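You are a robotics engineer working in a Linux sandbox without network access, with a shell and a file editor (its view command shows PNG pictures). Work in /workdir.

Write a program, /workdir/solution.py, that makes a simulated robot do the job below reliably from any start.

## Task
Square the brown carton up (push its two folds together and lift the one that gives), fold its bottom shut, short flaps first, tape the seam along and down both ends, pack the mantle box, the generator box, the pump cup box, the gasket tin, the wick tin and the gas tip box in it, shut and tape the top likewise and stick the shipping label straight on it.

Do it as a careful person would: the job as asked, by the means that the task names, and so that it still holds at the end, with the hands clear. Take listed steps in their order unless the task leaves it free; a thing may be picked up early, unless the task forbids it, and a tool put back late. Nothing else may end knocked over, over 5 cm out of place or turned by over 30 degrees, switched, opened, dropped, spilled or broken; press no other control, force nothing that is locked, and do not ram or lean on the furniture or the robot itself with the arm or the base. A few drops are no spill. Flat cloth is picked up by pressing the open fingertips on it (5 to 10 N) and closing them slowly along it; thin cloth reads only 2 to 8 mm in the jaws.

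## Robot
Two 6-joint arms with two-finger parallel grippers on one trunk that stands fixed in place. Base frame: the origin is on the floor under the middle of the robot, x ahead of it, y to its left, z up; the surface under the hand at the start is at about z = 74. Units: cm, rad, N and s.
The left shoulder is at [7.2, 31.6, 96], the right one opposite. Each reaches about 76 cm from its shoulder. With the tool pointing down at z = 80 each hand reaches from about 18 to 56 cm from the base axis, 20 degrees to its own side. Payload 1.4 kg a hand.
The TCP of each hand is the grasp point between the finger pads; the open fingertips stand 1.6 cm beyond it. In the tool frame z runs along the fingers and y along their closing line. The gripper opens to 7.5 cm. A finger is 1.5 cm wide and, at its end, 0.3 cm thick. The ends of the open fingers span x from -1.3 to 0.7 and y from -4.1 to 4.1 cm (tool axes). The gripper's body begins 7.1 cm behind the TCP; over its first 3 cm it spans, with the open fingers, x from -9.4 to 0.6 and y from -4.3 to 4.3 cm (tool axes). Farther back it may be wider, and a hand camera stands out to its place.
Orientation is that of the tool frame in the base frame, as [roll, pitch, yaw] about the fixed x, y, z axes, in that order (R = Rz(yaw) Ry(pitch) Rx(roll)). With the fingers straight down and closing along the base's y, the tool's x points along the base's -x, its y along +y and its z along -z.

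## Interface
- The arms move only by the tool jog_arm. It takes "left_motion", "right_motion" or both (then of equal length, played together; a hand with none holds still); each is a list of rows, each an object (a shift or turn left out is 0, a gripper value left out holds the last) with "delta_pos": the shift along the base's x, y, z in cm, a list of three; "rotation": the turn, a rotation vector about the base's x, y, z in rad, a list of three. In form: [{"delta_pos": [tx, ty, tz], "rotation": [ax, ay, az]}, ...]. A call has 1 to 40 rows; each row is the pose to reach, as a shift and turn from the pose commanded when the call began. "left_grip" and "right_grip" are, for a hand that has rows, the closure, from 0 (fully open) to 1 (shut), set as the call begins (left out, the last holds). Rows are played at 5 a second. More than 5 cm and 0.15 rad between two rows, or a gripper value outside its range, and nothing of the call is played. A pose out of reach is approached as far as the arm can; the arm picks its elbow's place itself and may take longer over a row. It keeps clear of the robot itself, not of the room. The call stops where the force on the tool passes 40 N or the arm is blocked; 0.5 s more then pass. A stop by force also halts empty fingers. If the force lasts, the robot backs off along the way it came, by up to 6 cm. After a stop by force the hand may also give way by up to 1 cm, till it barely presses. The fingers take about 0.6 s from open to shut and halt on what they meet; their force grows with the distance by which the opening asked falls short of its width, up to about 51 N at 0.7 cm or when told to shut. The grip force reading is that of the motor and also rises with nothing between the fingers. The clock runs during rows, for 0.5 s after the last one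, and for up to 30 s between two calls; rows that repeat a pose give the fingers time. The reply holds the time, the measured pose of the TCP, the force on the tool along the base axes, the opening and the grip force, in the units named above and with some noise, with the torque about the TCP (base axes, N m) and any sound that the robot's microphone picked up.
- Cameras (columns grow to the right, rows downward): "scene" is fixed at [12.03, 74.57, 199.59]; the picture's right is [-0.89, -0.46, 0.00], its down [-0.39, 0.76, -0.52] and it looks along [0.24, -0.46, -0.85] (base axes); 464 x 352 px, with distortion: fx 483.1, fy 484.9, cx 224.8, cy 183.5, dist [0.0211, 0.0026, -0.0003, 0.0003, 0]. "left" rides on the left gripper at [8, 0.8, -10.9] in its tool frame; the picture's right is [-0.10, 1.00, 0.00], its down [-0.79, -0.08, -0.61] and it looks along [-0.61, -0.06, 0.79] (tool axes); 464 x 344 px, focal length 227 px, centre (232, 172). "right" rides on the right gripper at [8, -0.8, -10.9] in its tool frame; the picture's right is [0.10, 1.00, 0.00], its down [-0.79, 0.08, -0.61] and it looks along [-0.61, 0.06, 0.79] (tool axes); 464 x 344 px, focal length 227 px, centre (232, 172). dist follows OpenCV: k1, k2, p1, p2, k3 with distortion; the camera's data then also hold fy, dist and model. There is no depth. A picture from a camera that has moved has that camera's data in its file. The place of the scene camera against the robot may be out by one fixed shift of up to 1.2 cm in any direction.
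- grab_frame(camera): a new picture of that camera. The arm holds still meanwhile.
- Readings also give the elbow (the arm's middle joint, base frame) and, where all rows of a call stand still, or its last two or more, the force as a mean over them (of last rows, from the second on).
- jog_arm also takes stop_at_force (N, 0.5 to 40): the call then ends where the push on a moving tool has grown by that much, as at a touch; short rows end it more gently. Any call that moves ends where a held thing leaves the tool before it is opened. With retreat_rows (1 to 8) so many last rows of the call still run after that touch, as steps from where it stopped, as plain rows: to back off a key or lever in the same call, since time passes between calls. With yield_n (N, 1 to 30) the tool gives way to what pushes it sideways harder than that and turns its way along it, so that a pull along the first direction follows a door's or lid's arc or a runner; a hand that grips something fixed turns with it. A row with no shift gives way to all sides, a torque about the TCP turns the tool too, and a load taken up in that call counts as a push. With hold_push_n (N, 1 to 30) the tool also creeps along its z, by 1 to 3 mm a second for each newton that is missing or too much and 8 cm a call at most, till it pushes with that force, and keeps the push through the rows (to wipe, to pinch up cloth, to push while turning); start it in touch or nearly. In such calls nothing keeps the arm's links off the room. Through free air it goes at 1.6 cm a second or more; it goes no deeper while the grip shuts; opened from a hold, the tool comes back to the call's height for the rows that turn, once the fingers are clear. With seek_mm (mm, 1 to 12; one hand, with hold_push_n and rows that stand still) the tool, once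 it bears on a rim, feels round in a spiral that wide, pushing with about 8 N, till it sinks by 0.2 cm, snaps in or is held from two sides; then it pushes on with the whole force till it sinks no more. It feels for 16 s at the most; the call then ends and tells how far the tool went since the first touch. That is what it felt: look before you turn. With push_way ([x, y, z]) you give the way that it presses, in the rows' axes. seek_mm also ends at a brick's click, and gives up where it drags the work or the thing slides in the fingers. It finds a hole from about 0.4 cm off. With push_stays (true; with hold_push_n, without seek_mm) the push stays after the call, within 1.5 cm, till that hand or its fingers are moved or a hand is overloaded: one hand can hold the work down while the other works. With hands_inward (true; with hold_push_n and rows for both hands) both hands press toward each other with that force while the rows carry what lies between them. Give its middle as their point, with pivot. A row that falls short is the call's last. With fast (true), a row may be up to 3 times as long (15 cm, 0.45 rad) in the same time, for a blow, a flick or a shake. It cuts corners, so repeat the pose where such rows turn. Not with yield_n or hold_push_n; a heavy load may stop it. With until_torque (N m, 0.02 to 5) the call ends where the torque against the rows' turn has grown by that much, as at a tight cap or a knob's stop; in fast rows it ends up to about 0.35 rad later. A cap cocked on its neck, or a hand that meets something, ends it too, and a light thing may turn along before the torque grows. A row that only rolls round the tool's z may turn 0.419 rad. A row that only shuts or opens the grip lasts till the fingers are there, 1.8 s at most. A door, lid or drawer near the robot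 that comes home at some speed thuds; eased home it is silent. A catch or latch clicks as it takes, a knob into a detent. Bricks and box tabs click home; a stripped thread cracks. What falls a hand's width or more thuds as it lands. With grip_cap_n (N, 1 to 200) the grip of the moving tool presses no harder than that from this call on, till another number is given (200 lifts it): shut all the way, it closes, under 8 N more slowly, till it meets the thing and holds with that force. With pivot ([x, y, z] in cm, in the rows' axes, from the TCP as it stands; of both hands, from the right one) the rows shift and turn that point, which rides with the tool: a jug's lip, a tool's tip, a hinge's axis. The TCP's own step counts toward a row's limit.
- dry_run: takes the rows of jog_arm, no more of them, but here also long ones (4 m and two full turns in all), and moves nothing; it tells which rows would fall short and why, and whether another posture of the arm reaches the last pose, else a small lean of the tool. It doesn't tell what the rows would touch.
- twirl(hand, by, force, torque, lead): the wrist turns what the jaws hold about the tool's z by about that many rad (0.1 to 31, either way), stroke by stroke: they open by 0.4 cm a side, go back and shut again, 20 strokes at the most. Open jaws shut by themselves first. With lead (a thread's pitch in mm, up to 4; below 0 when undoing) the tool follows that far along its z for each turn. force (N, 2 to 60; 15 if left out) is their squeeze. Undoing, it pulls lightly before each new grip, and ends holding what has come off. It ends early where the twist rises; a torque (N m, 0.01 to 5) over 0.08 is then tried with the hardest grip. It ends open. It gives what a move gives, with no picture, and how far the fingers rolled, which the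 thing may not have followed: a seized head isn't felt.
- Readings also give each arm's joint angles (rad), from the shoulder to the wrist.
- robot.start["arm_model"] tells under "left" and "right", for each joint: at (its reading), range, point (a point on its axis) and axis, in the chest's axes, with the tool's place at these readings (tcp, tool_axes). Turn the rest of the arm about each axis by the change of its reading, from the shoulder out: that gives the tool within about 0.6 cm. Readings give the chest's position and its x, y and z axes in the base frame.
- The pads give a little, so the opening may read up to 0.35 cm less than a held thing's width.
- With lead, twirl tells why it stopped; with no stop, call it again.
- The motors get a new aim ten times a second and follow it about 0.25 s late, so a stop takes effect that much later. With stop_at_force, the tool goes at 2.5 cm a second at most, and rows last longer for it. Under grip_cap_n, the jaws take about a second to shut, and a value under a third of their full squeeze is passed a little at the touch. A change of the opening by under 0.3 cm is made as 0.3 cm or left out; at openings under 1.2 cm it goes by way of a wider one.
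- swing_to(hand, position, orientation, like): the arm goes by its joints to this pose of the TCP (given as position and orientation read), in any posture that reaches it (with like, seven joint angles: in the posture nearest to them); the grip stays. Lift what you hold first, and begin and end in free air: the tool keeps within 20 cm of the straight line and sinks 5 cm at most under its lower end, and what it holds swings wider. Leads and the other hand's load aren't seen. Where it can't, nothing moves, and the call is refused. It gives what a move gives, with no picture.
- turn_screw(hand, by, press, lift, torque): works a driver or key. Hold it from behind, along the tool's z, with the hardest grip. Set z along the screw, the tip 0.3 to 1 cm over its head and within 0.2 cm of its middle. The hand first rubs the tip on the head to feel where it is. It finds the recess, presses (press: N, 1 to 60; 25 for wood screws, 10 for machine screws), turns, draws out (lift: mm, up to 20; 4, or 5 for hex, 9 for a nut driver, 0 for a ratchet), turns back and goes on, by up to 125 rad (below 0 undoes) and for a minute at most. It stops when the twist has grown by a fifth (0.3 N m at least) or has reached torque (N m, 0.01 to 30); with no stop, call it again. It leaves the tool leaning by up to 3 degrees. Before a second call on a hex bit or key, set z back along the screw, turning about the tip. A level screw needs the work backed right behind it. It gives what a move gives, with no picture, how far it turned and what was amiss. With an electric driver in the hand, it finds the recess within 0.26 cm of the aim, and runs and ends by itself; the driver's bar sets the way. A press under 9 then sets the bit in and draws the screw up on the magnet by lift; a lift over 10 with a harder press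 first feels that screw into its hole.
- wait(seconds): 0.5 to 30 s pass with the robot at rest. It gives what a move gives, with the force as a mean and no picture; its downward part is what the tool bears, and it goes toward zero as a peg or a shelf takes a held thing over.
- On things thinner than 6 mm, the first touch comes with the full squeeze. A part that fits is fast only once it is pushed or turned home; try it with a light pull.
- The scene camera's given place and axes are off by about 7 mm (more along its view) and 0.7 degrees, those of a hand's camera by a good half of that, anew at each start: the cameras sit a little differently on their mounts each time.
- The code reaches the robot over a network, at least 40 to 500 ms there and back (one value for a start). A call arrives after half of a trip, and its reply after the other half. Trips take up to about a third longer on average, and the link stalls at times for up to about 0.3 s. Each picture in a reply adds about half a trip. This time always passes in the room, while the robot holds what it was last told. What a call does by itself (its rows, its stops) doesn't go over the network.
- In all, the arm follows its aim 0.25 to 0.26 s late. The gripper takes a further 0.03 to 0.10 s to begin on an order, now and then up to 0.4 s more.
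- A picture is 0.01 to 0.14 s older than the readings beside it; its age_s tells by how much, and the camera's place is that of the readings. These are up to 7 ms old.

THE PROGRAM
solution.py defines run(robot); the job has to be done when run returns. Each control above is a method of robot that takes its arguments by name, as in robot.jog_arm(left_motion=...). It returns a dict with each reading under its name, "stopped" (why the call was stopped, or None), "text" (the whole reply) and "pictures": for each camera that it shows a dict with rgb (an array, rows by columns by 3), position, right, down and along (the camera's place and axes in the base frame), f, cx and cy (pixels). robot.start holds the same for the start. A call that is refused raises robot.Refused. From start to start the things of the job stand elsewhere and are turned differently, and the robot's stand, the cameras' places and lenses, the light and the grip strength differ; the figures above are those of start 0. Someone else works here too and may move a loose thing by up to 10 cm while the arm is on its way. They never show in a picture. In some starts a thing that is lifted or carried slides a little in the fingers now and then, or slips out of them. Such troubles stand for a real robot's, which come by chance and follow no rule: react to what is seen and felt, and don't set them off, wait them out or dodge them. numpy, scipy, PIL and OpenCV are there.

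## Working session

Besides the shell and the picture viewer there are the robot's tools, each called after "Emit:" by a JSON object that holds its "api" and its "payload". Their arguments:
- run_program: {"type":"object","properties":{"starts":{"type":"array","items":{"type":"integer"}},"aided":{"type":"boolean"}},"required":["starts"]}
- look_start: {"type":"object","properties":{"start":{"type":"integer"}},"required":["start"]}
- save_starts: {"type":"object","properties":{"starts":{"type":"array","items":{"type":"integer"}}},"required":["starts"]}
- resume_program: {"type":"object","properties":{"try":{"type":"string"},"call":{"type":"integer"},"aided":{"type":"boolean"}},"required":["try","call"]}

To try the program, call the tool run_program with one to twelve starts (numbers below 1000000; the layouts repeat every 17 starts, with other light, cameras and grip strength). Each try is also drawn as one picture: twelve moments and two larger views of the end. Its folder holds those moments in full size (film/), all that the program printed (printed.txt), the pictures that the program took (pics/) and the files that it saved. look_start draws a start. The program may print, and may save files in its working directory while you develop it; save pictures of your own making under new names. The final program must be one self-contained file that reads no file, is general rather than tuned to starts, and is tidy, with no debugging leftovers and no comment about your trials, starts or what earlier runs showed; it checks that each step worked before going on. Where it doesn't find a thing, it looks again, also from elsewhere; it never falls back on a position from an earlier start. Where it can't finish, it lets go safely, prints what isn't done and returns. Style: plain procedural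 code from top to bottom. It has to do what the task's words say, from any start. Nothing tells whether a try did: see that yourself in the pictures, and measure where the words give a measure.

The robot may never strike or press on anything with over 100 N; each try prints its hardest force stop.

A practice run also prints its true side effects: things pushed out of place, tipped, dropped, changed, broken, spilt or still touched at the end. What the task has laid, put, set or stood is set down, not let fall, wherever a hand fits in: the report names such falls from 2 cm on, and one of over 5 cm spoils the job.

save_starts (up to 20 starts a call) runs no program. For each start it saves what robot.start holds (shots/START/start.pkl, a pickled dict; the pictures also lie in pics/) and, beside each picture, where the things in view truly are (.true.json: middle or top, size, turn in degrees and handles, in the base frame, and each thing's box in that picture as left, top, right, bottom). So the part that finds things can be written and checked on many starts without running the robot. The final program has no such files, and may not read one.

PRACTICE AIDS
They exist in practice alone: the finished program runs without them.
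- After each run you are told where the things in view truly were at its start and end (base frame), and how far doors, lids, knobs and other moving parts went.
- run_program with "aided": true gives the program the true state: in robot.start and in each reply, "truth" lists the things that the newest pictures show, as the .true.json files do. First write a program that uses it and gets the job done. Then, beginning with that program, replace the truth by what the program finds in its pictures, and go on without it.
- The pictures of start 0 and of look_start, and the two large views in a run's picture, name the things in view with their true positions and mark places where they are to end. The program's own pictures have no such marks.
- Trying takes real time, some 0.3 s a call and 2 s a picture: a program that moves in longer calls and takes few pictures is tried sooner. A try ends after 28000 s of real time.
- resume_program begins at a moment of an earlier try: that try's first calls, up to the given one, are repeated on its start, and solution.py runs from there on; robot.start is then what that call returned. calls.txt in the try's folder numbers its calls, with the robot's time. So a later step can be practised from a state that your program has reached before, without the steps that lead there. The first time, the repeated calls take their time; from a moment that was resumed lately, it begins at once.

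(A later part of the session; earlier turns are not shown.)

```bash
cd /workdir && cat p/p6*.py
```

```text
# ---------------------------------------------------------------- looking round

SURVEY = np.array([[0.89, -0.22, 1.59, 1.32, 2.13, -0.49], [0.68, -0.19, 1.93, 1.4, 2.36, -1.0],
                   [1.0, -0.06, 2.47, 1.24, 2.45, -0.47], [0.62, 0.11, 2.37, -0.23, 2.34, -1.66],
                   [0.08, 0.66, 0.88, 1.41, 1.03, -0.98], [0.34, 0.55, 0.97, 1.18, 1.64, 0.56],
                   [0.08, 0.74, 0.95, 1.42, 0.82, 1.33], [-0.22, 0.34, 1.34, 1.13, 1.52, 1.49],
                   [0.08, 0.56, 1.49, 0.59, 0.85, 1.43], [0.06, -0.27, 2.52, 0.27, 1.02, 1.28],
                   [-0.53, -0.58, 2.1, 1.18, 0.96, 0.71], [-0.38, -0.31, 1.56, 1.35, 1.28, 0.3]])
known = {}                        # where things were seen last, or are expected: x, y, heading and more


def survey():
    views = []
    for q in SURVEY:
        swing({hand: [forward(hand, q)[:2]] for hand in SIDE}, jaws=dict.fromkeys(SIDE, OPEN), hold=3)
        views += [look(hand) for hand in SIDE]
    calibrate(views)
    balance(views)
    take_stock(views)


def take_stock(views):
    def note(name, found):
        known[name] = found[0]

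    coloured = [name for name in ORDER if ORDER[name][0] in HUES]
    for name in coloured:
        note(name, find_item(name, views, GRID[..., 1] > 0))
    middle = np.median([known[name] for name in coloured], axis=0)
    note('order board', find_board(ORDER_BOARD, views, within(middle, 9), range(0, 180, 4)))
    for name in ORDER.keys() - coloured:
        note(name, find_item(name, views, inside(ORDER_BOARD, known['order board'])))
    note('gun', find_gun(views, GRID[..., 1] < 0))
    note('label', find_label(views, within(known['gun'][:2] - (14, 10), 16)))
    note('tool board', find_board(TOOL_BOARD, views, within(known['label'][:2] + (0.5, 8.5), 4), known['label'][2] + np.arange(-6, 7, 2)))
    known['sheet'] = sheet_foot(views)
    known['table edge'] = known['tool board'][0] - 19.5
    note('flat', find_flat(views, room_map() > 0))


def room_map():
    """How far each cell between the boards is from them."""
    between_boards = (GRID[..., 1] > known['tool board'][1]) & (GRID[..., 1] < known['order board'][1])
    free = between_boards & ~inside(ORDER_BOARD, known['order board']) & ~inside(TOOL_BOARD, known['tool board'])
    return CELL * (cv2.distanceTransform(free.astype(np.uint8), cv2.DIST_L2, 5) - cv2.distanceTransform(1 - free.astype(np.uint8), cv2.DIST_L2, 5))


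def free_place(outline, wish, room=1.5):
    """The place beside the wished one where an outline has so much room between the boards, or the most."""
    rim = np.vstack([np.linspace(a, b, 40) for a, b in zip(outline, np.roll(outline, 1, 0))]) @ turn(Z, wish[2]).T
    shifts = np.arange(-20, 20, 0.25)
    cells = (rim[:, :2] + wish[:2] + shifts[:, None, None] * Y[:2] - GRID[0, 0, :2]) / CELL
    rooms = sample(room_map(), cells[..., ::-1]).min(1)
    return wish + shifts[np.argmax(np.minimum(rooms, room) - 0.01 * np.abs(shifts))] * Y


def frame(place, z=0):
    """Middle, forward axis and left axis of something that lies level."""
    return vec(place[0], place[1], z), direction(place[2]), direction(place[2] + 90)


# ---------------------------------------------------------------- squaring the carton

def see_flat():
    for offset in (vec(-14, 19, 33), vec(-20, 14, 38), vec(-8, 22, 30)):
        views = watch(frame(known['flat'], TABLE)[0], offset=offset)
        place, score = fit(placed(FLAT_CARTON), known['flat'], [1.5, 1.5, 4], views, 'tan')
        if score < 0.33:
            place, score = find_flat(views, room_map() > 0)
        if score > 0.33:
            known['flat'] = vec(place[0], place[1], wrapped(place[2]))
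            return known['flat']
    raise Trouble('the flat carton is not to be seen')


def drag_flat(start, goal):
    """Press a finger of each hand on the flat carton and slide it."""
    def press(place, up=0, force=0):
        def waypoint(hand):
            p = frame(place, 75 + up)[0] + turn(Z, place[2] - (start[2] + goal[2]) / 2) @ vec(0, 13 * SIDE[hand], 0)
            return leaning(hand, p, tool(tilted(outward(hand, p), 10), -X), -force * Z)
        return waypoint
    swing({hand: [press(start, 5)(hand)] for hand in SIDE}, jaws=dict.fromkeys(SIDE, 0))
    both(press(start, 1.2), step=1)
    both(press(start), press(start, 0, 7), step=0.4)
    both(*[press(place, 0, 7) for place in np.linspace(start, goal, 5)], step=0.9, hold=2)
    both(press(goal), press(goal, 6), step=1.5)


def lay_out():
    """Bring the flat carton to where both hands can work on it."""
    for _ in range(5):
        place = see_flat()
        goal = free_place(FLAT, vec(min(51, known['sheet'] - 13.3), place[1], 0))
        if abs(place[0] - goal[0]) < 1 and abs(place[1] - goal[1]) < 1.5 and abs(place[2]) < 4:
            return
        drag_flat(place, goal)
        known['flat'] = goal
    raise Trouble('the flat carton does not slide into place')


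def on_flap(ahead, left, pitch):
    """Axes for jaws that take the flat carton's near flap by its faces."""
    return tool(tilted(ahead, 90 - pitch) * cos(12) + left * sin(12), -left)


def hook_flap():
    """Get a finger of the right hand under the upper layer's long flap while the left holds the carton, and grip it."""
    for _ in range(4):
        middle, ahead, left = frame(known['flat'], TABLE)
        R = on_flap(ahead, left, 33)

        def finger(along, up, force=ZERO, R=R, opening=OPEN):
            return tipped(middle - 6.5 * left + along * ahead + up * Z + (opening / 2 + 0.3) * R[:, 1] * np.sign(R[2, 1]), R, force)

        def pin(aside, up, force=0):
            return leaning('left', middle + (aside - 0.5) * left + 2.5 * ahead + up * Z, tool(0.45 * ahead - 0.9 * left - Z, -ahead), -force * Z)

        swing({'left': [pin(12, 10)], 'right': [finger(-13, 9)]}, jaws={'left': 0, 'right': OPEN})
        move({'left': [pin(0, 3)], 'right': [finger(-14, 2.5)]}, step=1.5)
        move({'left': [pin(0, 0.8), pin(0, 0.8, 12)], 'right': [finger(-14, 0.5), finger(-14, -0.9)]}, step=0.35, hold=1)
        floor = pose('right')[0][2] - finger(0, 0)[0][2]
        go('right', finger(-14, floor), finger(-11, floor), step=0.4)
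        edge = (pose('right')[0] - finger(0, 0)[0]) @ ahead
        go('right', finger(edge + 0.1, floor + 1.4, ahead + Z), finger(edge + 3, floor + 0.9, 4 * ahead + Z), step=0.4)
        depth = (pose('right')[0] - finger(0, 0)[0]) @ ahead
        go('right', finger(depth, floor + 0.7), step=0.4)
        go('left', pin(0, 0.8), pin(0, 4), pin(12, 10), step=2)
        go('right', finger(depth + 1.2, floor + 7.5, R=on_flap(ahead, left, 29), opening=0.4), jaws=0, step=1, hold=4)
        if 0.12 < width('right') < 0.45:
            return
        go('right', finger(depth, floor + 1.5), finger(-14.5, 1.5), finger(-14, 9), jaws=OPEN, step=0.8)
        lay_out()
    raise Trouble('the flap of the flat carton cannot be gripped')


def square_up():
    """Press the two folds toward each other and raise the upper layer, on past square because the card springs back."""
    _, ahead, left = frame(known['flat'])
    far = level(pose('right')[0]) + TABLE * Z + 24.7 * left + 23.8 * ahead            # where the left fold meets the table
    shift = far[1] - free_place(rectangle(25, 22), vec(far[0] - 12.5, min(far[1], 8) - 11, 0))[1] - 11

    def opened(angle, push=0, gap=0, up=0):
        pitch = np.interp(angle, [55, 90], [15, 0])
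        along, normal = np.array([ahead, Z]) @ turn(left, pitch).T
        fold = far - 12.9 * along - np.interp(angle, [35, 90], [0, shift]) * left + CARD * normal
        held = fold - (15 * cos(angle) + 9.5) * left - 12 * along + (15 * sin(angle) + np.interp(angle, [0, 30], [1.8, 1])) * normal
        stop = fold - 2 * along
        force = push * unit(held - stop)
        R = tool(0.4 * ahead - np.interp(angle, [40, 90], [0.05, 0.8]) * left - Z, -ahead)
        tip = stop + (0.4 + gap) * left + R[:, 2] * min(stop[2] - 74.6, 1.7) / -R[2, 2]
        bend = pitch + np.interp(angle, [0, 30, 100, 130], [13, 5, 5, 13])
        return {'left': tipped(tip + up * Z, R, force),
                'right': (held, on_flap(ahead, left, bend), -force - np.interp(angle, [70, 90], [0, 6]) * Z)}.get

    swing({'left': [opened(2, gap=3, up=9)('left')]})
    go('left', opened(2, gap=2.5)('left'), step=1.5)
    go('left', opened(2, gap=-0.5)('left'), step=0.6)
    both(opened(2, 12), step=0.6)
    both(*[opened(angle, push) for angle, push in ((20, 14), (40, 13), (60, 8), (80, 4), (90, 2))], step=0.8)
    go('left', opened(90, gap=5, up=3)('left'), opened(90, gap=17, up=14)('left'))
    go('right', *[opened(angle)('right') for angle in (104, 118, 134)], step=0.7, hold=2)
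    go('right', opened(110)('right'), opened(90)('right')[:2], step=1.2)
    if width('right') < 0.12:
        raise Trouble('the carton slipped from the fingers')


def stand_up():
    """Hang the squared carton from its flap, turn it lengthwise and set it down bottom up."""
    place = free_place(rectangle(28, 16), vec(max(44, known['table edge'] + 12), -5, 0))

    def held(pitch, yaw):
        return turn(Z, -yaw) @ turn(Y, pitch) @ on_flap(X, Y, 0)

    p, end = aim['right'][0], frame(place, 98.7)[0] + vec(1.5, -8.6, 0)
    go('right', (p + 5 * Z, held(30, 0)), (vec(38, (p[1] + end[1]) / 2, 103), held(60, 0)),
       (end + vec(-5, 0, 4), held(80, 45)), (end + vec(-2.5, 0, 2), turn(Y, -3) @ held(96, 90)), step=1.5, angle=0.07)
    go('right', (end, turn(Y, -6) @ held(96, 90)), step=0.5, hold=2)
    known['carton'], known['rim'] = np.r_[place, -12, 0, 0, 0, -5], 91.65


def true_up():
    """With the right flap still held, draw the near wall square from inside."""
    corner = level(pose('right')[0]) + vec(-12.5, 0.7, 96.5)

    def finger(angle, gap=0, up=0):
        return leaning('left', corner + 11.5 * direction(angle) + (0.6 + gap) * X + up * vec(0, 0.6, 1), tool(vec(0.1, -0.5, -1), Y))

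    swing({'left': [finger(80, 3, 7)]}, jaws={'left': 0})
    go('left', finger(74, 3), step=1.5)
    go('left', finger(108), step=0.6, hold=2)
    go('left', finger(85, 2), step=0.8)
    grip('right', 2.2)
    p, R, _ = aim['right']
    move({'left': [finger(88, 2, 7)], 'right': [(p + vec(-1.5, -1.5, 6), tool(vec(0.5, 0.3, -1), R[:, 0]))]})
    known['carton'][3] = 0
    see_carton([1.5, 1.5, 5, 6, 4, 4, 4, 6])


def see_carton(spread=(1.2, 1.2, 4, 1, 8, 8, 8, 8)):
    """Look where the standing carton is and how its flaps stand."""
    views = watch(frame(known['carton'], known['rim'])[0])
    known['carton'], score = fit(open_carton(known['rim']), known['carton'], spread, views, 'tan', 24)
    return known['carton']


STEPS = [survey, lay_out, hook_flap, square_up, stand_up, true_up]
```

```bash
cd /workdir && cat job.py
```

```text
PS=-12
def flapframe(u,n,b):
    b,ps=np.radians([b,PS]); d=n*np.cos(b)-Z*np.sin(b)
    return tool(d*np.cos(ps)+u*np.sin(ps),u)
def hook():
    c,u,n=flat(); S.W.update(c=c,u=u,n=n)
    P=tool(-Z+.5*n+.75*u,-n)
    def ap(z): return c+9*u+1.5*n+Z*z-1.5*P[:,2]
    R=flapframe(u,n,30)
    def at(nn,z,w=7.5,R=R): return c+14*u+nn*n+Z*z-1.6*R[:,2]+(w/2+.3)*R[:,1]*np.sign(R[2,1])-.5*R[:,0]
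    path({'left':[(ap(14)-10*u,P),(ap(3.5),P)],'right':[(at(-12,12)+6*u,R),(at(-14,3),R)]},tag='#',grip={'left':1,'right':0})
    path({'left':[(ap(.5),P),(ap(.5),P,-12*Z)]},step=.4,tag='#')
    zr=touch('right',at(-14,0),R)-at(0,0)[2]
    path({'right':[(at(-14,zr),R),(at(-11,zr),R)]},step=.4,tag='#')
    n0=(pose('right')[0]-at(0,0))@n
    go('right',at(n0+.1,zr+1.4),R,1*n+1*Z,step=.4,tag='#')
    go('right',at(n0+3,zr+.9),R,4*n+1*Z,step=.4,tag='#')
    n1=(pose('right')[0]-at(0,0))@n
    print('zr %.1f n0 %.1f n1 %.1f'%(zr,n0,n1))
    go('right',at(n1,zr+.7),R,step=.4,tag='#')
    path({'left':[(ap(.5),P),(ap(4),P),(ap(10)-12*u,P)]},step=2,tag='#')
    R2=flapframe(u,n,27)
    go('right',at(n1+1.2,zr+7.5,.4,R2),R2,step=1,grip=1,hold=4)
def square():
    u,n=S.W['u'],S.W['n']; gu,gn=13.5,-12
    far=(pose('right')[0]-gu*u+23.8*n)*[1,1,0]+74*Z
    def at(h,t,push=0,back=0,up=0):
        pit=np.interp(t,[60,100],[15,0]); T=turn(-u,pit); N,M=T@n,T@Z
        a=u*math.cos(math.radians(t))+M*math.sin(math.radians(t))
        fold=far-12.9*N+(np.interp(t,[35,90],[0,13])-11.2)*u+.35*M
        G=fold+15*a+(gu-4)*u+gn*N+np.interp(t,[0,30],[1.8,1])*M; C=fold-2*N
        F=unit(G-C)*push
        if h=='right': return G,flapframe(u,n,np.interp(t,[0,30],[27,20])+pit-15+np.interp(t,[100,130],[0,8])),-F-np.interp(t,[75,100],[0,6])*Z
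        R=tool(-Z+.4*n+np.interp(t,[40,100],[.05,.8])*u,-n)
        tip=C-(.4+back)*u; tip=tip+R[:,2]*(tip[2]-74.8)/-R[2,2]
        return tip-1.5*R[:,2]+up*Z,R,F
    path({'left':[at('left',2,0,4,9),at('left',2,0,3)]},tag='#',step=1.5)
    go('left',*at('left',2,0,-.5),step=.6,tag='#')
    both([lambda h:at(h,2,12)],step=.6,tag='#')
    for t,f in ((20,14),(40,13),(60,8),(80,4),(100,2)):
        both([lambda h:at(h,t,f)],step=.8,tag='#')
        if t in (40,60): see()
    both([lambda h:at(h,118,0,5,2),lambda h:at(h,134,0,10,3)],step=.7,tag='#'); see()
    p,R,_=S.aim['left']
    path({'right':[at('right',110),at('right',90)[:2]],'left':[(p+10*Z-4*u,R),(vec(35,25,102),R)]},step=1.2,tag='#')
def stand():
    u,n=S.W['u'],S.W['n']; C=S.W['C']=vec(47,-5,74)
    p,R=S.aim['right'][:2]
    Rg=np.array([u,n,Z])@flapframe(u,n,0)
    def at(pitch,yaw): return turn(Z,-yaw)@turn(Y,pitch)@np.array([-Y,X,Z]).T@Rg
    end=C+vec(1.5,-8.6,24.7)
    path({'right':[(p+5*Z,at(30,0)),(vec(38,(p[1]+end[1])/2,103),at(60,0)),(end+vec(-6,0,4),at(80,45)),(end+vec(-3,0,2),at(96,90))]},step=1.5,ang=.07,tag='#')
    go('right',end,turn(Y,-6)@at(96,90),step=.5,hold=2);see()
def true_up():
    B=pose('right')[0]*[1,1,0]+vec(-1.5,.7,96.5)
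    L=tool(vec(.15,-.4,-1),Y)
    def at(t,gap=0): return B-11*X+11*(turn(Z,t)@X)+(.6+gap)*X-1.5*L[:,2],L
    path({'left':[(at(74,3)[0]+vec(0,2,4.5),L),at(74,3)]},tag='#',step=1.5)
    go('left',*at(108),step=.6,tag='#',hold=2);see()
    go('left',*at(85,2),step=.8,tag='#')
    p,R=S.aim['right'][:2]
    go('right',p,R,grip=.7,hold=2,tag='#')
    path({'right':[(p+vec(-1.5,-1.5,5),tool(vec(.5,.3,-1),R[:,0]))],'left':[(at(85,2)[0]+vec(-2,6,6),tool(vec(.3,-.4,-1),Y))]},tag='#');see()
TOP=(vec(46,-4,79.2),turn(Z,0)@X,turn(Z,0)@Y)
def rim(z,guess=(vec(47,-5,86.7),X,Y)):
    dz=S.W.get('dz',0)
    if dz: guess=TAPE2 if guess is GUESS else TOP
    C,f,w=(frame(guess) if not dz else guess if FAKE else upright(guess[0])); C=C.copy(); C[2]=z+dz
    return C,f,w
def arc(H,o,a,rho,off=0):
    r=math.radians(a)
    return H+rho*(Z*math.cos(r)-o*math.sin(r))+off*(o*math.cos(r)+Z*math.sin(r))
def tilted(d,deg): return d*math.sin(math.radians(deg))-Z*math.cos(math.radians(deg))
def show(a,h):
    if not FAKE: print(a,fm(effort(h),0),fm(pose(h)[0]-S.aim[h][0]),end='');see()
def brace(h,H,o,gap=0,up=0):
    """fingertips against the wall under the crease H, whose outward normal is o"""
    w=np.cross(Z,o); side=w*np.sign(w[1])*SIDE[h] if abs(o[0])>.7 else -X
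    if o[0]>.7:
        p=H+(.9+gap)*o+1*side+(up-1.8)*Z; return p,lean(h,p,tool(.25*o-.75*side-Z,side))
    R=tool(-1.1*o-.2*side-Z,side) if o[0]<-.7 else tool(-(1.2 if "dz" in S.W else 1.5)*o-Z,-Z)
    p=H+(.5+gap)*o+(up-1)*Z-1.5*R[:,2]
    return p,lean(h,p,R)
def push(h,H,o,a,gap=0,k=1,wide=1):
    R=tool(tilted(-o,np.interp(a,[40,90,125],[50,35,15])),o)
    if wide>1: R=tool(R[:,2]+.35*X,o)
    F=-k*wide*(np.interp(a,[0,15,30,60,90],[0,6.5,6,2.5,0])*o+np.interp(a,[0,15,50,90,110,125],[0,3,3.5,4,4.5,5])*Z)
    return arc(H,o,a,np.interp(a,[20,70],[6 if wide==1 else 4.7,5.2]),.6+gap)-1.5*R[:,2],R,F
def park(C,hs=SIDE):
    P={h:C*[1,1,0]+vec(-3,19*SIDE[h],103+S.W.get('dz',0)*.6) for h in hs}
    path({h:[(P[h],lean(h,P[h],tool(vec(.4,-.5*SIDE[h],-1),SIDE[h]*Y)))] for h in hs},tag='#',step=3,ang=.12)
def far_flap():
    C,f,w=rim(91.8); H=C+11*f
    def at(a,gap=0,k=1):
        z=unit(np.interp(a,[0,40,90],[.35,.35,.4])*w-Z+np.interp(a,[0,40,90],[.95,.9,.25])*f); R=tool(z,-w)
        up=R[:,1]*np.sign(R[2,1]); V=k*np.interp(a,[0,10,30,60,90,110],[7,8,6,5,6,9])
        return (arc(H,f,a,7.5)+z+.4*up if a<=40 else arc(H,f,a,5,.5)-1.5*z)+gap*Z,R,-V*Z
    path({'left':[brace('left',C-11*f,-f,3,10),brace('left',C-11*f,-f,2.5)]},tag='#')
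    path({'right':[at(0,3,0)],'left':[brace('left',C-11*f,-f,0)]},grip={'right':1,'left':1},tag='#')
    path({'right':[at(0,0,0),at(0)]},step=.6,tag='#')
    for a in (30,60,90,125):
        if not path({'right':[at(b) for b in (a-20,a-10,a)]},step=.6,tag='#',hold=2): break
        show(a,'right')
    path({'right':[at(100,0,.4),at(90,0,0),at(80,4,0),at(60,10,0)],'left':[brace('left',C-11*f,-f,g,u) for g,u in ((1,0),(2,0),(4,5),(4,11))]},step=1.5,tag='#')
    park(C)
def fold(h,b,C,o,half,top,wide):
    """hand h folds the flap on the side o while hand b braces the opposite wall"""
    H,B=C+half*o,C-half*o; dz=S.W.get('dz',0)
    over=lambda p,R,*F:(p*[1,1,0]+(103+dz)*Z,lean(h,p*[1,1,0]+(103+dz)*Z,R))
    path({h:[over(*push(h,H,o,0,4,0,wide)),push(h,H,o,0,3,0,wide)],b:[brace(b,B,-o,2.5,11),brace(b,B,-o,2.5)]},grip={h:.3 if wide==1 else 1,b:1 if wide==1 else .2},tag='#',step=2)
    path({b:[brace(b,B,-o)],h:[push(h,H,o,0,0,0,wide)]},step=.6,tag='#')
    last=0
    for a in top:
        L=[push(h,H,o,c,wide=wide) for c in np.linspace(last,a,4)[1:]]; last=a
        if not path({h:L,b:[brace(b,B,-o)+(-.8*o*(l[2]@o),) for l in L]},step=.6,tag='#',hold=2): break
        show(a,h)
    path({h:[push(h,H,o,75,0,0,wide),push(h,H,o,50,2,0,wide),over(*push(h,H,o,20,3,0,wide))],b:[brace(b,B,-o,1),brace(b,B,-o,2.5,2),brace(b,B,-o,2.5,11)]},step=1.5,tag='#')
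    park(C)
def near_flap():
    C,f,w=rim(91.8)
    fold('right','left',C,-f,11,(15,30,60,90),1)
def crimp(sg):
    C,f,w=rim(91.8); o=sg*f; H=C+11*o-3.6*w
    def at(d,x):
        p=H-x*o-d*Z; R=lean('right',p+1.6*Z,tool(-Z-.06*w,-w),.08); return p-1.6*R[:,2],R
    path({'right':[at(-10,1.1),at(-5,1.1)]},grip={'right':.3},tag='#')
    for d,x,wd in ((-1.2,1.1,5.25),(-1.2,.9,6.4),(2.2,.9,6.4),(2.2,.9,4.4),(4.7,1,4.4),(4.7,.7,2.0),(2,1.2,4.6)):
        go('right',*at(d,x),-2.5*Z*(wd!=4.6),step=.6,tag='#',grip=1-wd/7.5,hold=3)
        if wd<4.5: show(wd,'right')
    path({'right':[at(-3,1.2),at(-10,1.2)]},step=1,tag='#');see()
def crimps(): crimp(-1);crimp(1);park(vec(45,-5,0))
def front_flap():
    C,f,w=rim(92.1)
    fold('left','right',C,w,7.5,(15,30,60,102),1.5)
def back_flap():
    C,f,w=rim(92.1)
    fold('right','left',C,-w,7.5,(15,30,60,102),1.5);see()
GUESS=(vec(42,-7.8,86.7),turn(Z,2)@X,turn(Z,2)@Y)
SIG=35
def slide():
    if not FAKE: see(); assert all(S.truth.get('brown carton %s bottom flap'%k,{'now':50})['now']>35 for k in ('front','back'))
    C,f,w=frame((vec(47.5,-7,86.7),turn(Z,12)@X,turn(Z,12)@Y)); C[2]=91; C2=vec(41,-7.8,91); w2=turn(Z,2)@Y
    def at(C,w,gap=0,up=0,F=0): return lambda h:brace(h,C+7.6*SIDE[h]*w,SIDE[h]*w,gap,up)+(-F*SIDE[h]*w,)
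    both([at(C,w,4,9),at(C,w,2.5)],tag='#',grip={'left':0,'right':0},step=2)
    both([at(C,w),at(C,w,F=3),at(C2,w2,F=3)],step=.6,ang=.04,tag='#',hold=2)
    C3,f3,w3=frame(GUESS); C2+=(GUESS[0]-C3)*[1,1,0]
    both([at(C2,w2,F=3)],step=.6,ang=.04,tag='#',hold=2)
    both([at(C2,w2),at(C2,w2,2),at(C2,w2,5,9)],step=1,tag='#');park(C2);see()
def gunat(roller,d,lam,F=0*X):
    L=[ongun(*gunpose(roller,turn(Z,a)@d,lam),SIG,18.7) for a in range(-10,11)]
    return L[np.argmax([min(ik('right',*l)[1],.18)-.001*abs(i-10) for i,l in enumerate(L)])]+(F,)
def roller():
    p,R=pose('right'); return p+R@S.W['load_right'][2]
def take_gun():
    for k in range(3):
        if FAKE: r,f,t=vec(67.6,-29.2,78.1),X,Y
        else:
            go('right',vec(44,-28,96),tool(vec(.35,0,-1),-X),tag='#',grip=0); see('right'); r,f,t=gun()
        S.W['gun']=(r,f,t); p,R=ongun(r,f,t,SIG,18.7)
        path({'right':[(p-12*R[:,2]+6*Z,R),(p-5*R[:,2],R)]},tag='#',grip={'right':.2},grip_cap_n=200)
        go('right',p,R,step=.6,hold=2,tag='#'); grip('right',1,hold=5)
        S.W['load_right']=(5,R.T@(r-14*f+4*t-p),R.T@(r-p))
        for z in (3,11):
            ok=go('right',p+z*Z,R,step=.8,hold=2);see()
            if not ok: break
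        if ok: return
        S.W['load_right']=(0,0*X,0*X); S.W['carry_right']=0
    raise RuntimeError('no gun')
def hold(C,f,w,up=0,V=0,y=0):
    d=unit(f-.25*w); R=tool(tilted(d,38+1.5*up),-d); return C-2*f+y*w+(up-.06*V)*Z-1.6*R[:,2],R,-V*Z
def anchor(C,f,w,up=0,V=0,y=5.8):
    d=unit(.45*f-w); R=tool(tilted(d,42),-f-.45*w); return C+2*f+y*w+(up-.08*V)*Z-1.6*R[:,2],R,-V*Z
def press_flaps():
    C,f,w=rim(92.4,GUESS)
    path({'left':[hold(C,f,w,10),hold(C,f,w,5.5)]},grip={'left':0},tag='#')
    path({'left':[hold(C,f,w,3,1),hold(C,f,w,1.2,6)]},step=.5,tag='#');see()
    go('left',*hold(C,f,w,1.2,7),grip=.6,hold=4,tag='#');see()
    go('left',*hold(C,f,w,0,13),hold=1);see()
def gun_up():
    C,f,w=rim(92.4,GUESS); S.W['box']=C,f,w; d=-f
    p,R=S.aim['right'][:2]
    L=jointwise('right',(p+vec(-4,0,8),turn(Y,-12)@R),gunat(C+16*f-19*w+6*Z,turn(Z,-12)@d,55),gunat(C+15*f-10*w+2*Z,turn(Z,-7)@d,28),gunat(C+14.5*f-2*Z,d,18),n=6)
    if FAKE: print('CLOSE',*[fm(p+R@S.W['load_right'][2],0) for p,R in L])
    path({'right':L},step=2,hold=2);see()
def troller():
    o=S.truth['red tape gun']; c=np.array(o['centre']); v=np.array(o['handles'][0])-c
    s=turn(Z,o['yaw'])@-Y; s=turn(np.cross(Z,s),o['tilt']-90)@s; v=unit(v-s*(v@s)); f=turn(s,-13.8)@-v; t=np.cross(s,f)
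    return c+14.15*f-5.05*t,f,t
def st(tag,*L,pic=None):
    C,f,w=S.W['box']; d=-f; M=np.array([f,w,Z])
    path({'right':[gunat(C+x*f+z*Z,d,l,H*f-V*Z) for x,z,l,H,V in L]},step=.5,ang=.05,tag='#',hold=2)
    if FAKE: return
    snap('scene'); T=S.truth
    if pic: save(pic,'right'); T=dict(T,**S.truth); S.truth=T
    r,n,t=troller(); print(tag,'read',fm(M@(roller()-C)),'true',fm(M@(r-C)),'lam %.0f'%np.degrees(np.arcsin(n@f)),fm(effort('right'),0),end='');carton()
def tape1():
    st('near',(13.5,-5,9,0,0))
    st('wall',(12.55,-5,9,0,0),(12.55,-5,9,-4,0))
    st('up',(12.55,-3,11,-4,0))
    st('up',(12.55,-1,15,-4,0))
    st('up',(12.55,0,15,-2,0),(12,1.8,15,-1.5,0))
    st('dn',(9,1.8,15,0,0),(9,1.2,15,0,3),(9,1,15,0,9))
def tape2():
    C,f,w=S.W['box']
    path({'left':[hold(C,f,w,-.4),hold(C-2*f,f,w,2,0,1),hold(C-2*f,f,w,3,0,10),anchor(C,f,w,2.5,0,9),anchor(C,f,w,1.5)]},step=1.5,tag='#');see()
    path({'left':[anchor(C,f,w),anchor(C,f,w,0,11)]},step=.5,tag='#',grip={'left':1});see()
    st('top',(3,1,25,-1,9),(-3,1,35,-1,9))
    st('top',(-10,1.2,48,0,7))
    st('top',(-10.2,1.2,50,0,0),(-12.3,.5,52,0,0),(-12.8,-1.9,52,0,0))
    st('wall',(-12,-2.2,52,0,0),(-12,-2.2,52,4,0))
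    st('wall',(-12,-2.2,52,7,0))
    st('wall',(-12,-3.5,52,7,0))
    st('wall',(-12,-5,52,7,0))
    for l in (44,36,28): st('cut',(-12,-5,l,6,0))
    st('off',(-12,-5,28,0,0),(-16,-5.4,22,0,0))
def put_gun():
    C,f,w=S.W['box']; d=-f; r,gf,gt=S.W['gun']; p,R=ongun(r,gf,gt,SIG,18.7)
    path({'left':[anchor(C,f,w),anchor(C,f,w,4,0,10),anchor(C,f,w,8,0,22)]},step=2,tag='#')
    L=jointwise('right',gunat(C-15*f+2*Z,d,30)[:2],gunat(C-8*f+5*Z,d,40)[:2],gunat(C+10*f-8*w+7*Z,d,60)[:2],(p+vec(-4,0,19),turn(Y,-12)@R),(p+8*Z,R),n=6)
    if FAKE: print('CLOSE',*[fm(p+R@S.W['load_right'][2],0) for p,R in L])
    path({'right':L},step=2.5,hold=2,tag='#');trim('right');see()
    go('right',p+.3*Z,R,step=.6,tag='#'); S.W['load_right']=(0,0*X,0*X)
    go('right',p,R,hold=8,tag='#'); grip('right',.3)
    path({'right':[(p-6*R[:,2],R),(p-12*R[:,2]+8*Z,R)]},tag='#');see()
LOOK=max((look('left',vec(53,-8,88),vec(x,y,z),vec(*u)) for x in (58,61) for y in (6,10,14) for z in (92,96,100) for u in ((1,0,0),(0,0,1),(1,0,1),(0,1,0),(-1,0,0),(1,0,-1))),key=lambda l:ik('left',*l)[1]-(l[0][2]<95))
def inspect():
    C,f,w=S.W['box']
    go('right',*look('right',C-11*f-3*Z,C+vec(-24,-12,6),-Z),tag='#',grip=0); save('e1','right')
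    go('right',vec(36,-26,100),tool(vec(.4,.3,-1),-Y),tag='#')
    p,R=vec(50,8,100),tool(vec(.5,-.6,-.8),vec(1,.8,0))
    for k in (1,2):
        go('left',*LOOK,tag='#',grip=0)
    save('e2','left')
def shift(C,w,C2,w2):
    def at(C,w,gap=0,up=0,F=0): return lambda h:brace(h,C+7.6*SIDE[h]*w,SIDE[h]*w,gap,up)+(-F*SIDE[h]*w,)
    both([at(C,w,4,9),at(C,w,2.5)],tag='#',grip={'left':0,'right':0},step=2)
    both([at(C,w),at(C,w,F=3),at(C2,w2,F=3)],step=.6,ang=.04,tag='#',hold=2)
    both([at(C2,w2),at(C2,w2,3)],step=1,tag='#')
def clamp(h,G,roll,gap=0,F=0):
    o=SIDE[h]*Y; z=unit(-o+.24*X-.165*Z)
    return G+(8.0+gap)*o-1.5*z,tool(z,turn(Y,roll)@X),-F*o
def flip1():
    C,f,w=frame(GUESS); C[2]=90; y=0
    shift(C,w,vec(C[0],y,90),Y)
    C,f,w=frame((vec(42.3,0,86.6),X,Y)); G=vec(C[0]-6.5,C[1],87.4)
    both([lambda h:clamp(h,G+2*Z,25,4),lambda h:clamp(h,G,20,2.5)],grip={'left':1,'right':1},tag='#',step=2,ang=.1)
    both([lambda h:clamp(h,G,20),lambda h:clamp(h,G,20,0,5)],step=.6,tag='#',hold=2)
    for x,z,r in ((37,92,40),(39,97,75),(42,97,105),(47,95,110),(51,91.2,112)):
        both([lambda h:clamp(h,vec(x,y,z),r,0,5)],step=.7,ang=.05,tag='#',hold=1);bx()
    G=vec(51,y,91.2)
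    both([lambda h:clamp(h,G,112),lambda h:clamp(h,G,112,3),lambda h:clamp(h,G+6*Z,112,8)],step=1,tag='#');park(vec(40,y,0))
PACK=vec(42,4,74)
def flip2():
    C,M=bx((vec(49,1,85.35),turn(Y,90))); f,w=unit(M[:,2]*[1,1,0]),unit(M[:,1]*[1,1,0])
    P=C*[1,1,0]-10.4*f+7.67*w+85.6*Z; R=turn(w,-82)@tool(-Z,-f)
    path({'right':[(vec(30,-28,102),tool(vec(.3,0,-1),-X))],'left':[(P-5.5*f+9*Z+w,turn(w,18)@R)]},tag='#',grip={'left':.45})
    path({'left':[(P-4.8*f+.7*Z,R),(P,R)]},step=1,tag='#',hold=2); grip('left',1,hold=5)
    E=PACK+vec(0,7.67,15.8)
    def at(p,th): return p,turn(Y,-th)@tool(-Z,-X)
    path({'left':[(P+3*Z,R),at(vec(39,9.5,92),55),at(vec(40.5,10.5,94),25),at(E+2.5*Z,-3)]},step=1,ang=.05,tag='#',hold=1);bx()
    go('left',*at(E-.5*Z,-7),step=.5,hold=1);bx(); grip('left',.6)
    go('left',*at(E+7*Z,15),tag='#');bx()
ITEMS={'mantle box':(7,5,3),'generator box':(9,2.6,2.4),'gasket tin':(5,5,2.4),'pump cup box':(5,4,2.8),'wick tin':(4.2,4.2,3.2),'gas tip box':(4.2,3.6,2.6)}
def upright(guess):
    C,M=bx((guess,np.eye(3))); f=unit(M[:,0]*[1,1,0])*np.sign(M[0,0]); return C*[1,1,0],f,np.cross(Z,f)
def grasp(name,c,yaw,least=0,off=0):
    best=[]
    for a0 in range(0,360,15 if 'tin' in name else 90 if ITEMS[name][0]<4.5 else 180):
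        e=turn(Z,yaw+a0)@X; p=vec(c[0],c[1],77.8)+off*e
        for dy in (0,-9,9,-18,18):
            for side in (0,-8,8):
                a=turn(Z,dy)@e; w=np.cross(Z,a)
                for pit in range(least,46,3):
                    R=turn(w,-pit)@turn(a,side)@tool(-Z,-a); q=p+(1-math.cos(math.radians(pit)))*-1.6*Z
                    if min(ik('left',q+k*Z,R)[1] for k in (0,3))>.07:
                        best.append((pit+2*abs(side)+.9*abs(dy)+3*(a0%180>0 and 'box' in name)+2*abs(ik('left',q,R)[0][5]),pit,side,dy,q,R)); break
    return min(best,key=lambda b:b[0])[1:]
def down(p,f,least=0,want=.07):
    for a in range(least,45):
        R=turn(np.cross(Z,f),-a)@tool(-Z,-f)
        if ik('left',p,R)[1]>want: break
    return p,R
def pack():
    C,f,w=upright(vec(42.8,3.2,0))
    if FAKE: import lay; S.truth=lay.load(1)
    T=dict(S.truth); need=lambda n:grasp(n,T[n]['centre'],T[n]['yaw'])[0]
    a,b,c=sorted(('gasket tin','pump cup box','gas tip box'),key=need)
    if ITEMS[a][1]<ITEMS[b][1]: a,b=b,a
    plan=[('wick tin',-3,5.9,78.4,24,0),(c,3,5.9,78.4,24,0),('generator box',-2.6,.2,78.3,0,2.6),('mantle box',3,.2,78.3,0,1.8),(b,-2.6,0,80.7,0,.6),(a,3,0,81.3,0,.8)]
    for name,y,x,z,pitch,off in plan:
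        C,f,w=upright(vec(42.8,3.2,0))
        o=T[name]; *info,p,R=grasp(name,o['centre'],o['yaw'],pitch,off); inw=-outward('left',p); print(name,info)
        def above(k):
            q=p+k*Z+inw*max(0,k-3)*.6; return q,lean('left',q,R,.07)
        side=down(C+16*w+99*Z,f)
        path({'left':jointwise('left',side,above(12),above(4.5),n=3)},grip={'left':0},step=3,ang=.12,tag='#')
        go('left',p,R,step=.8,hold=2,tag='#'); grip('left',1,hold=8,grip_cap_n=12)
        at=lambda x,y,zz,pit=0:down(C+x*f+y*w+zz*Z,f,pit)
        path({'left':[above(3),above(12)]+jointwise('left',above(12),side,at(-.5,0,97),n=3)[3:]+[at(-.5,0,90),at(-.5,0,83.5)]},step=2,ang=.1,tag='#')
        L=[at(1.3,y,83.5),at(1.3,y,max(80.5,z+1))]+([at(3,y,80,10)] if pitch else [])+[at(x,y,z+1,pitch)]
        path({'left':L},step=.7,ang=.05,tag='#'); go('left',*at(x,y,z,pitch),step=.4,hold=2)
        grip('left',1-min(7.5,S.r['left_gripper_width']+1.4)/7.5,hold=3)
        path({'left':[at(x,y,z+1.8,pitch),at(1.3,y,83.5),at(0,0,85),at(-.5,0,90),at(-.5,0,97)]},step=1.2,ang=.07,tag='#')
        if not FAKE:
            snap('left'); print([(n[:4],fm((np.array(S.truth[n]['centre'])-C)@np.array([f,w,Z]).T),S.truth[n]['tilt']) for n in ITEMS if n in S.truth and S.truth[n]['centre'][1]<15])
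def peek():
    r=vec(54.4,-39.9,82.7)
    for k,frm in enumerate((r+vec(-17,0,10),r+vec(-12,12,3),r+vec(-10,0,20),r+vec(-20,4,0))):
        c=[look('right',r-3*X,frm,u) for u in (Z,-Z,X,-X,Y,-Y,X+Z,X-Z,-X-Z,Z-X)]
        c=[l for l in c if l[0][2]>87 and ik('right',*l)[1]>.03]
        if c: path({'right':jointwise('right',c[0])},grip={'right':0},tag='#',hold=2); FAKE or save('h%d'%k,'right')
    go('right',vec(30,-28,102),tool(vec(.3,0,-1),-X),tag='#')
def carry():
    C,f,w=upright(vec(44.5,4,0)); S.W['dz']=-7.4
    at=lambda C,f,z:(C*[1,1,0]+7.67*np.cross(Z,f)+z*Z,turn(np.cross(Z,f),-18)@tool(-Z,-f))
    path({'left':[at(C-2*f,f,96)]},grip={'left':.4},tag='#',grip_cap_n=200); go('left',*at(C,f,90.3),step=1,tag='#',hold=2); grip('left',1,hold=5)
    go('left',*at(TOP[0],TOP[1],90.7),step=1,ang=.05,hold=2); upright(C); go('left',*at(TOP[0],TOP[1],90.3),tag='#'); grip('left',.6)
    p,R=at(TOP[0]-3*X,TOP[1],96); go('left',p,lean('left',p,R),tag='#'); park(TOP[0]); upright(C)
TAPE2=(vec(43,-6,79.2),turn(Z,8)@X,turn(Z,8)@Y)
def slide2():
    C,f,w=rim(91.8); d=max(0,(C-TAPE2[0])@f)
    path({'left':[brace('left',C+11*f,f,2.5,11),brace('left',C+11*f,f,2.5)]},grip={'left':1},tag='#')
    path({'left':[brace('left',C+11*f,f,-d-.5)]},step=.6,tag='#',hold=2)
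    path({'left':[brace('left',C+11*f,f,2-d),brace('left',C+11*f,f,2-d,11)]},tag='#'); park(C)
    C,f,w=rim(91); shift(C,w,vec(C[0],TAPE2[0][1],C[2]),TAPE2[2]); park(C); rim(91)
def lab():
    if FAKE: return vec(54.4,-39.9,82.7),X
    snap('right'); T=S.truth; snap('scene'); o=dict(T,**S.truth)['shipping label']; print('   L',S.n,o['centre'],o['yaw'],o['tilt'],o['size'],o['foot_top_z'])
    return np.array(o['centre']),turn(Z,o['yaw']+90)@X
def onlabel(E,f,pit=20,d=.4,up=0): 
    R=tool(tilted(f,90-pit),np.cross(f,Z)); return E+d*f+up*Z,R
def take_label():
    c,f=lab(); E=c-5.7*f
    path({'right':jointwise('right',onlabel(E,f,40,-7,10),onlabel(E,f,25,-4,.7),n=4)},grip={'right':.55},tag='#',hold=2); trim('right'); FAKE or save('h0','right')
    go('right',*onlabel(E,f,25,.8,0),step=.6,hold=2); grip('right',1,hold=5); lab()
    for k,(L,a) in enumerate(((2.4,25),(3.5,35),(5,45),(7,50),(9,50),(12,50))):
        r=math.radians(a); go('right',*onlabel(E,f,a+8,.8+L-L*math.cos(r),L*math.sin(r)),step=.4,hold=2); print(fm(effort('right'),0)); lab(); FAKE or save('h%d'%k,'right')
    go('right',*onlabel(E,f,30,-3,14),step=1,hold=2); lab()
def dab(C,f,w,x,y,up=0,V=0):
    d=unit(.3*f-w); R=tool(tilted(d,35),-Z); return C+x*f+y*w+up*Z-1.6*R[:,2],R,-V*Z
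def stick():
    C,f,w=rim(91.9,GUESS); E=C-5.7*f+3.2*w
    def at(L,a,up=0): r=math.radians(a); return onlabel(E,f,max(22,a-10),.8+L-L*math.cos(r),L*math.sin(r)+up)
    path({'right':[at(11,35,7),at(11,35,2)],'left':[dab(C,f,w,5,16,10)[:2]]*2},tag='#',hold=2);lab()
    for L,a in ((11,35),(8,30),(5,25),(3,20)):
        go('right',*at(L,a),step=.5,tag='#',hold=2);lab()
    path({'left':[dab(C,f,w,4,4.5,4),dab(C,f,w,4,3.2,1.5)]},tag='#',grip={'left':1})
    path({'left':[dab(C,f,w,4,3.2),dab(C,f,w,4,3.2,0,6)]},step=.5,hold=2);lab(); FAKE or save('h0','right')
    grip('right',.8);lab(); FAKE or save('h1','right')
    for k,d in enumerate((-1,-3,-7)):
        go('right',*onlabel(E,f,22,d,1.6),step=.5,hold=2);print(fm(effort('right'),0));lab(); FAKE or save('h%d'%(k+2),'right')
    go('right',*onlabel(E-14*w,f,40,-7,12),tag='#')
    for x in (2,0,-2,-4.5):
        path({'left':[dab(C,f,w,x+2,3.2,1),dab(C,f,w,x,3.2,1),dab(C,f,w,x,3.2),dab(C,f,w,x,3.2,0,5)]},step=.6,hold=1,tag='#');lab()
    path({'left':[dab(C,f,w,x,3.2),dab(C,f,w,x,8,10)]},step=1.5,tag='#');lab(); FAKE or save('h5','right')
def again(f):
    def g(): f()
    g.__name__=f.__name__+'2'; return g
STAGES=[hook,square,stand,true_up,far_flap,near_flap,crimps,front_flap,back_flap,slide,take_gun,press_flaps,gun_up,tape1,tape2,put_gun,flip1,flip2,carry]+[again(f) for f in (far_flap,near_flap,crimps,front_flap,back_flap)]+[slide2]+[again(f) for f in (take_gun,press_flaps,gun_up,tape1,tape2,put_gun)]+[take_label,stick]
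```

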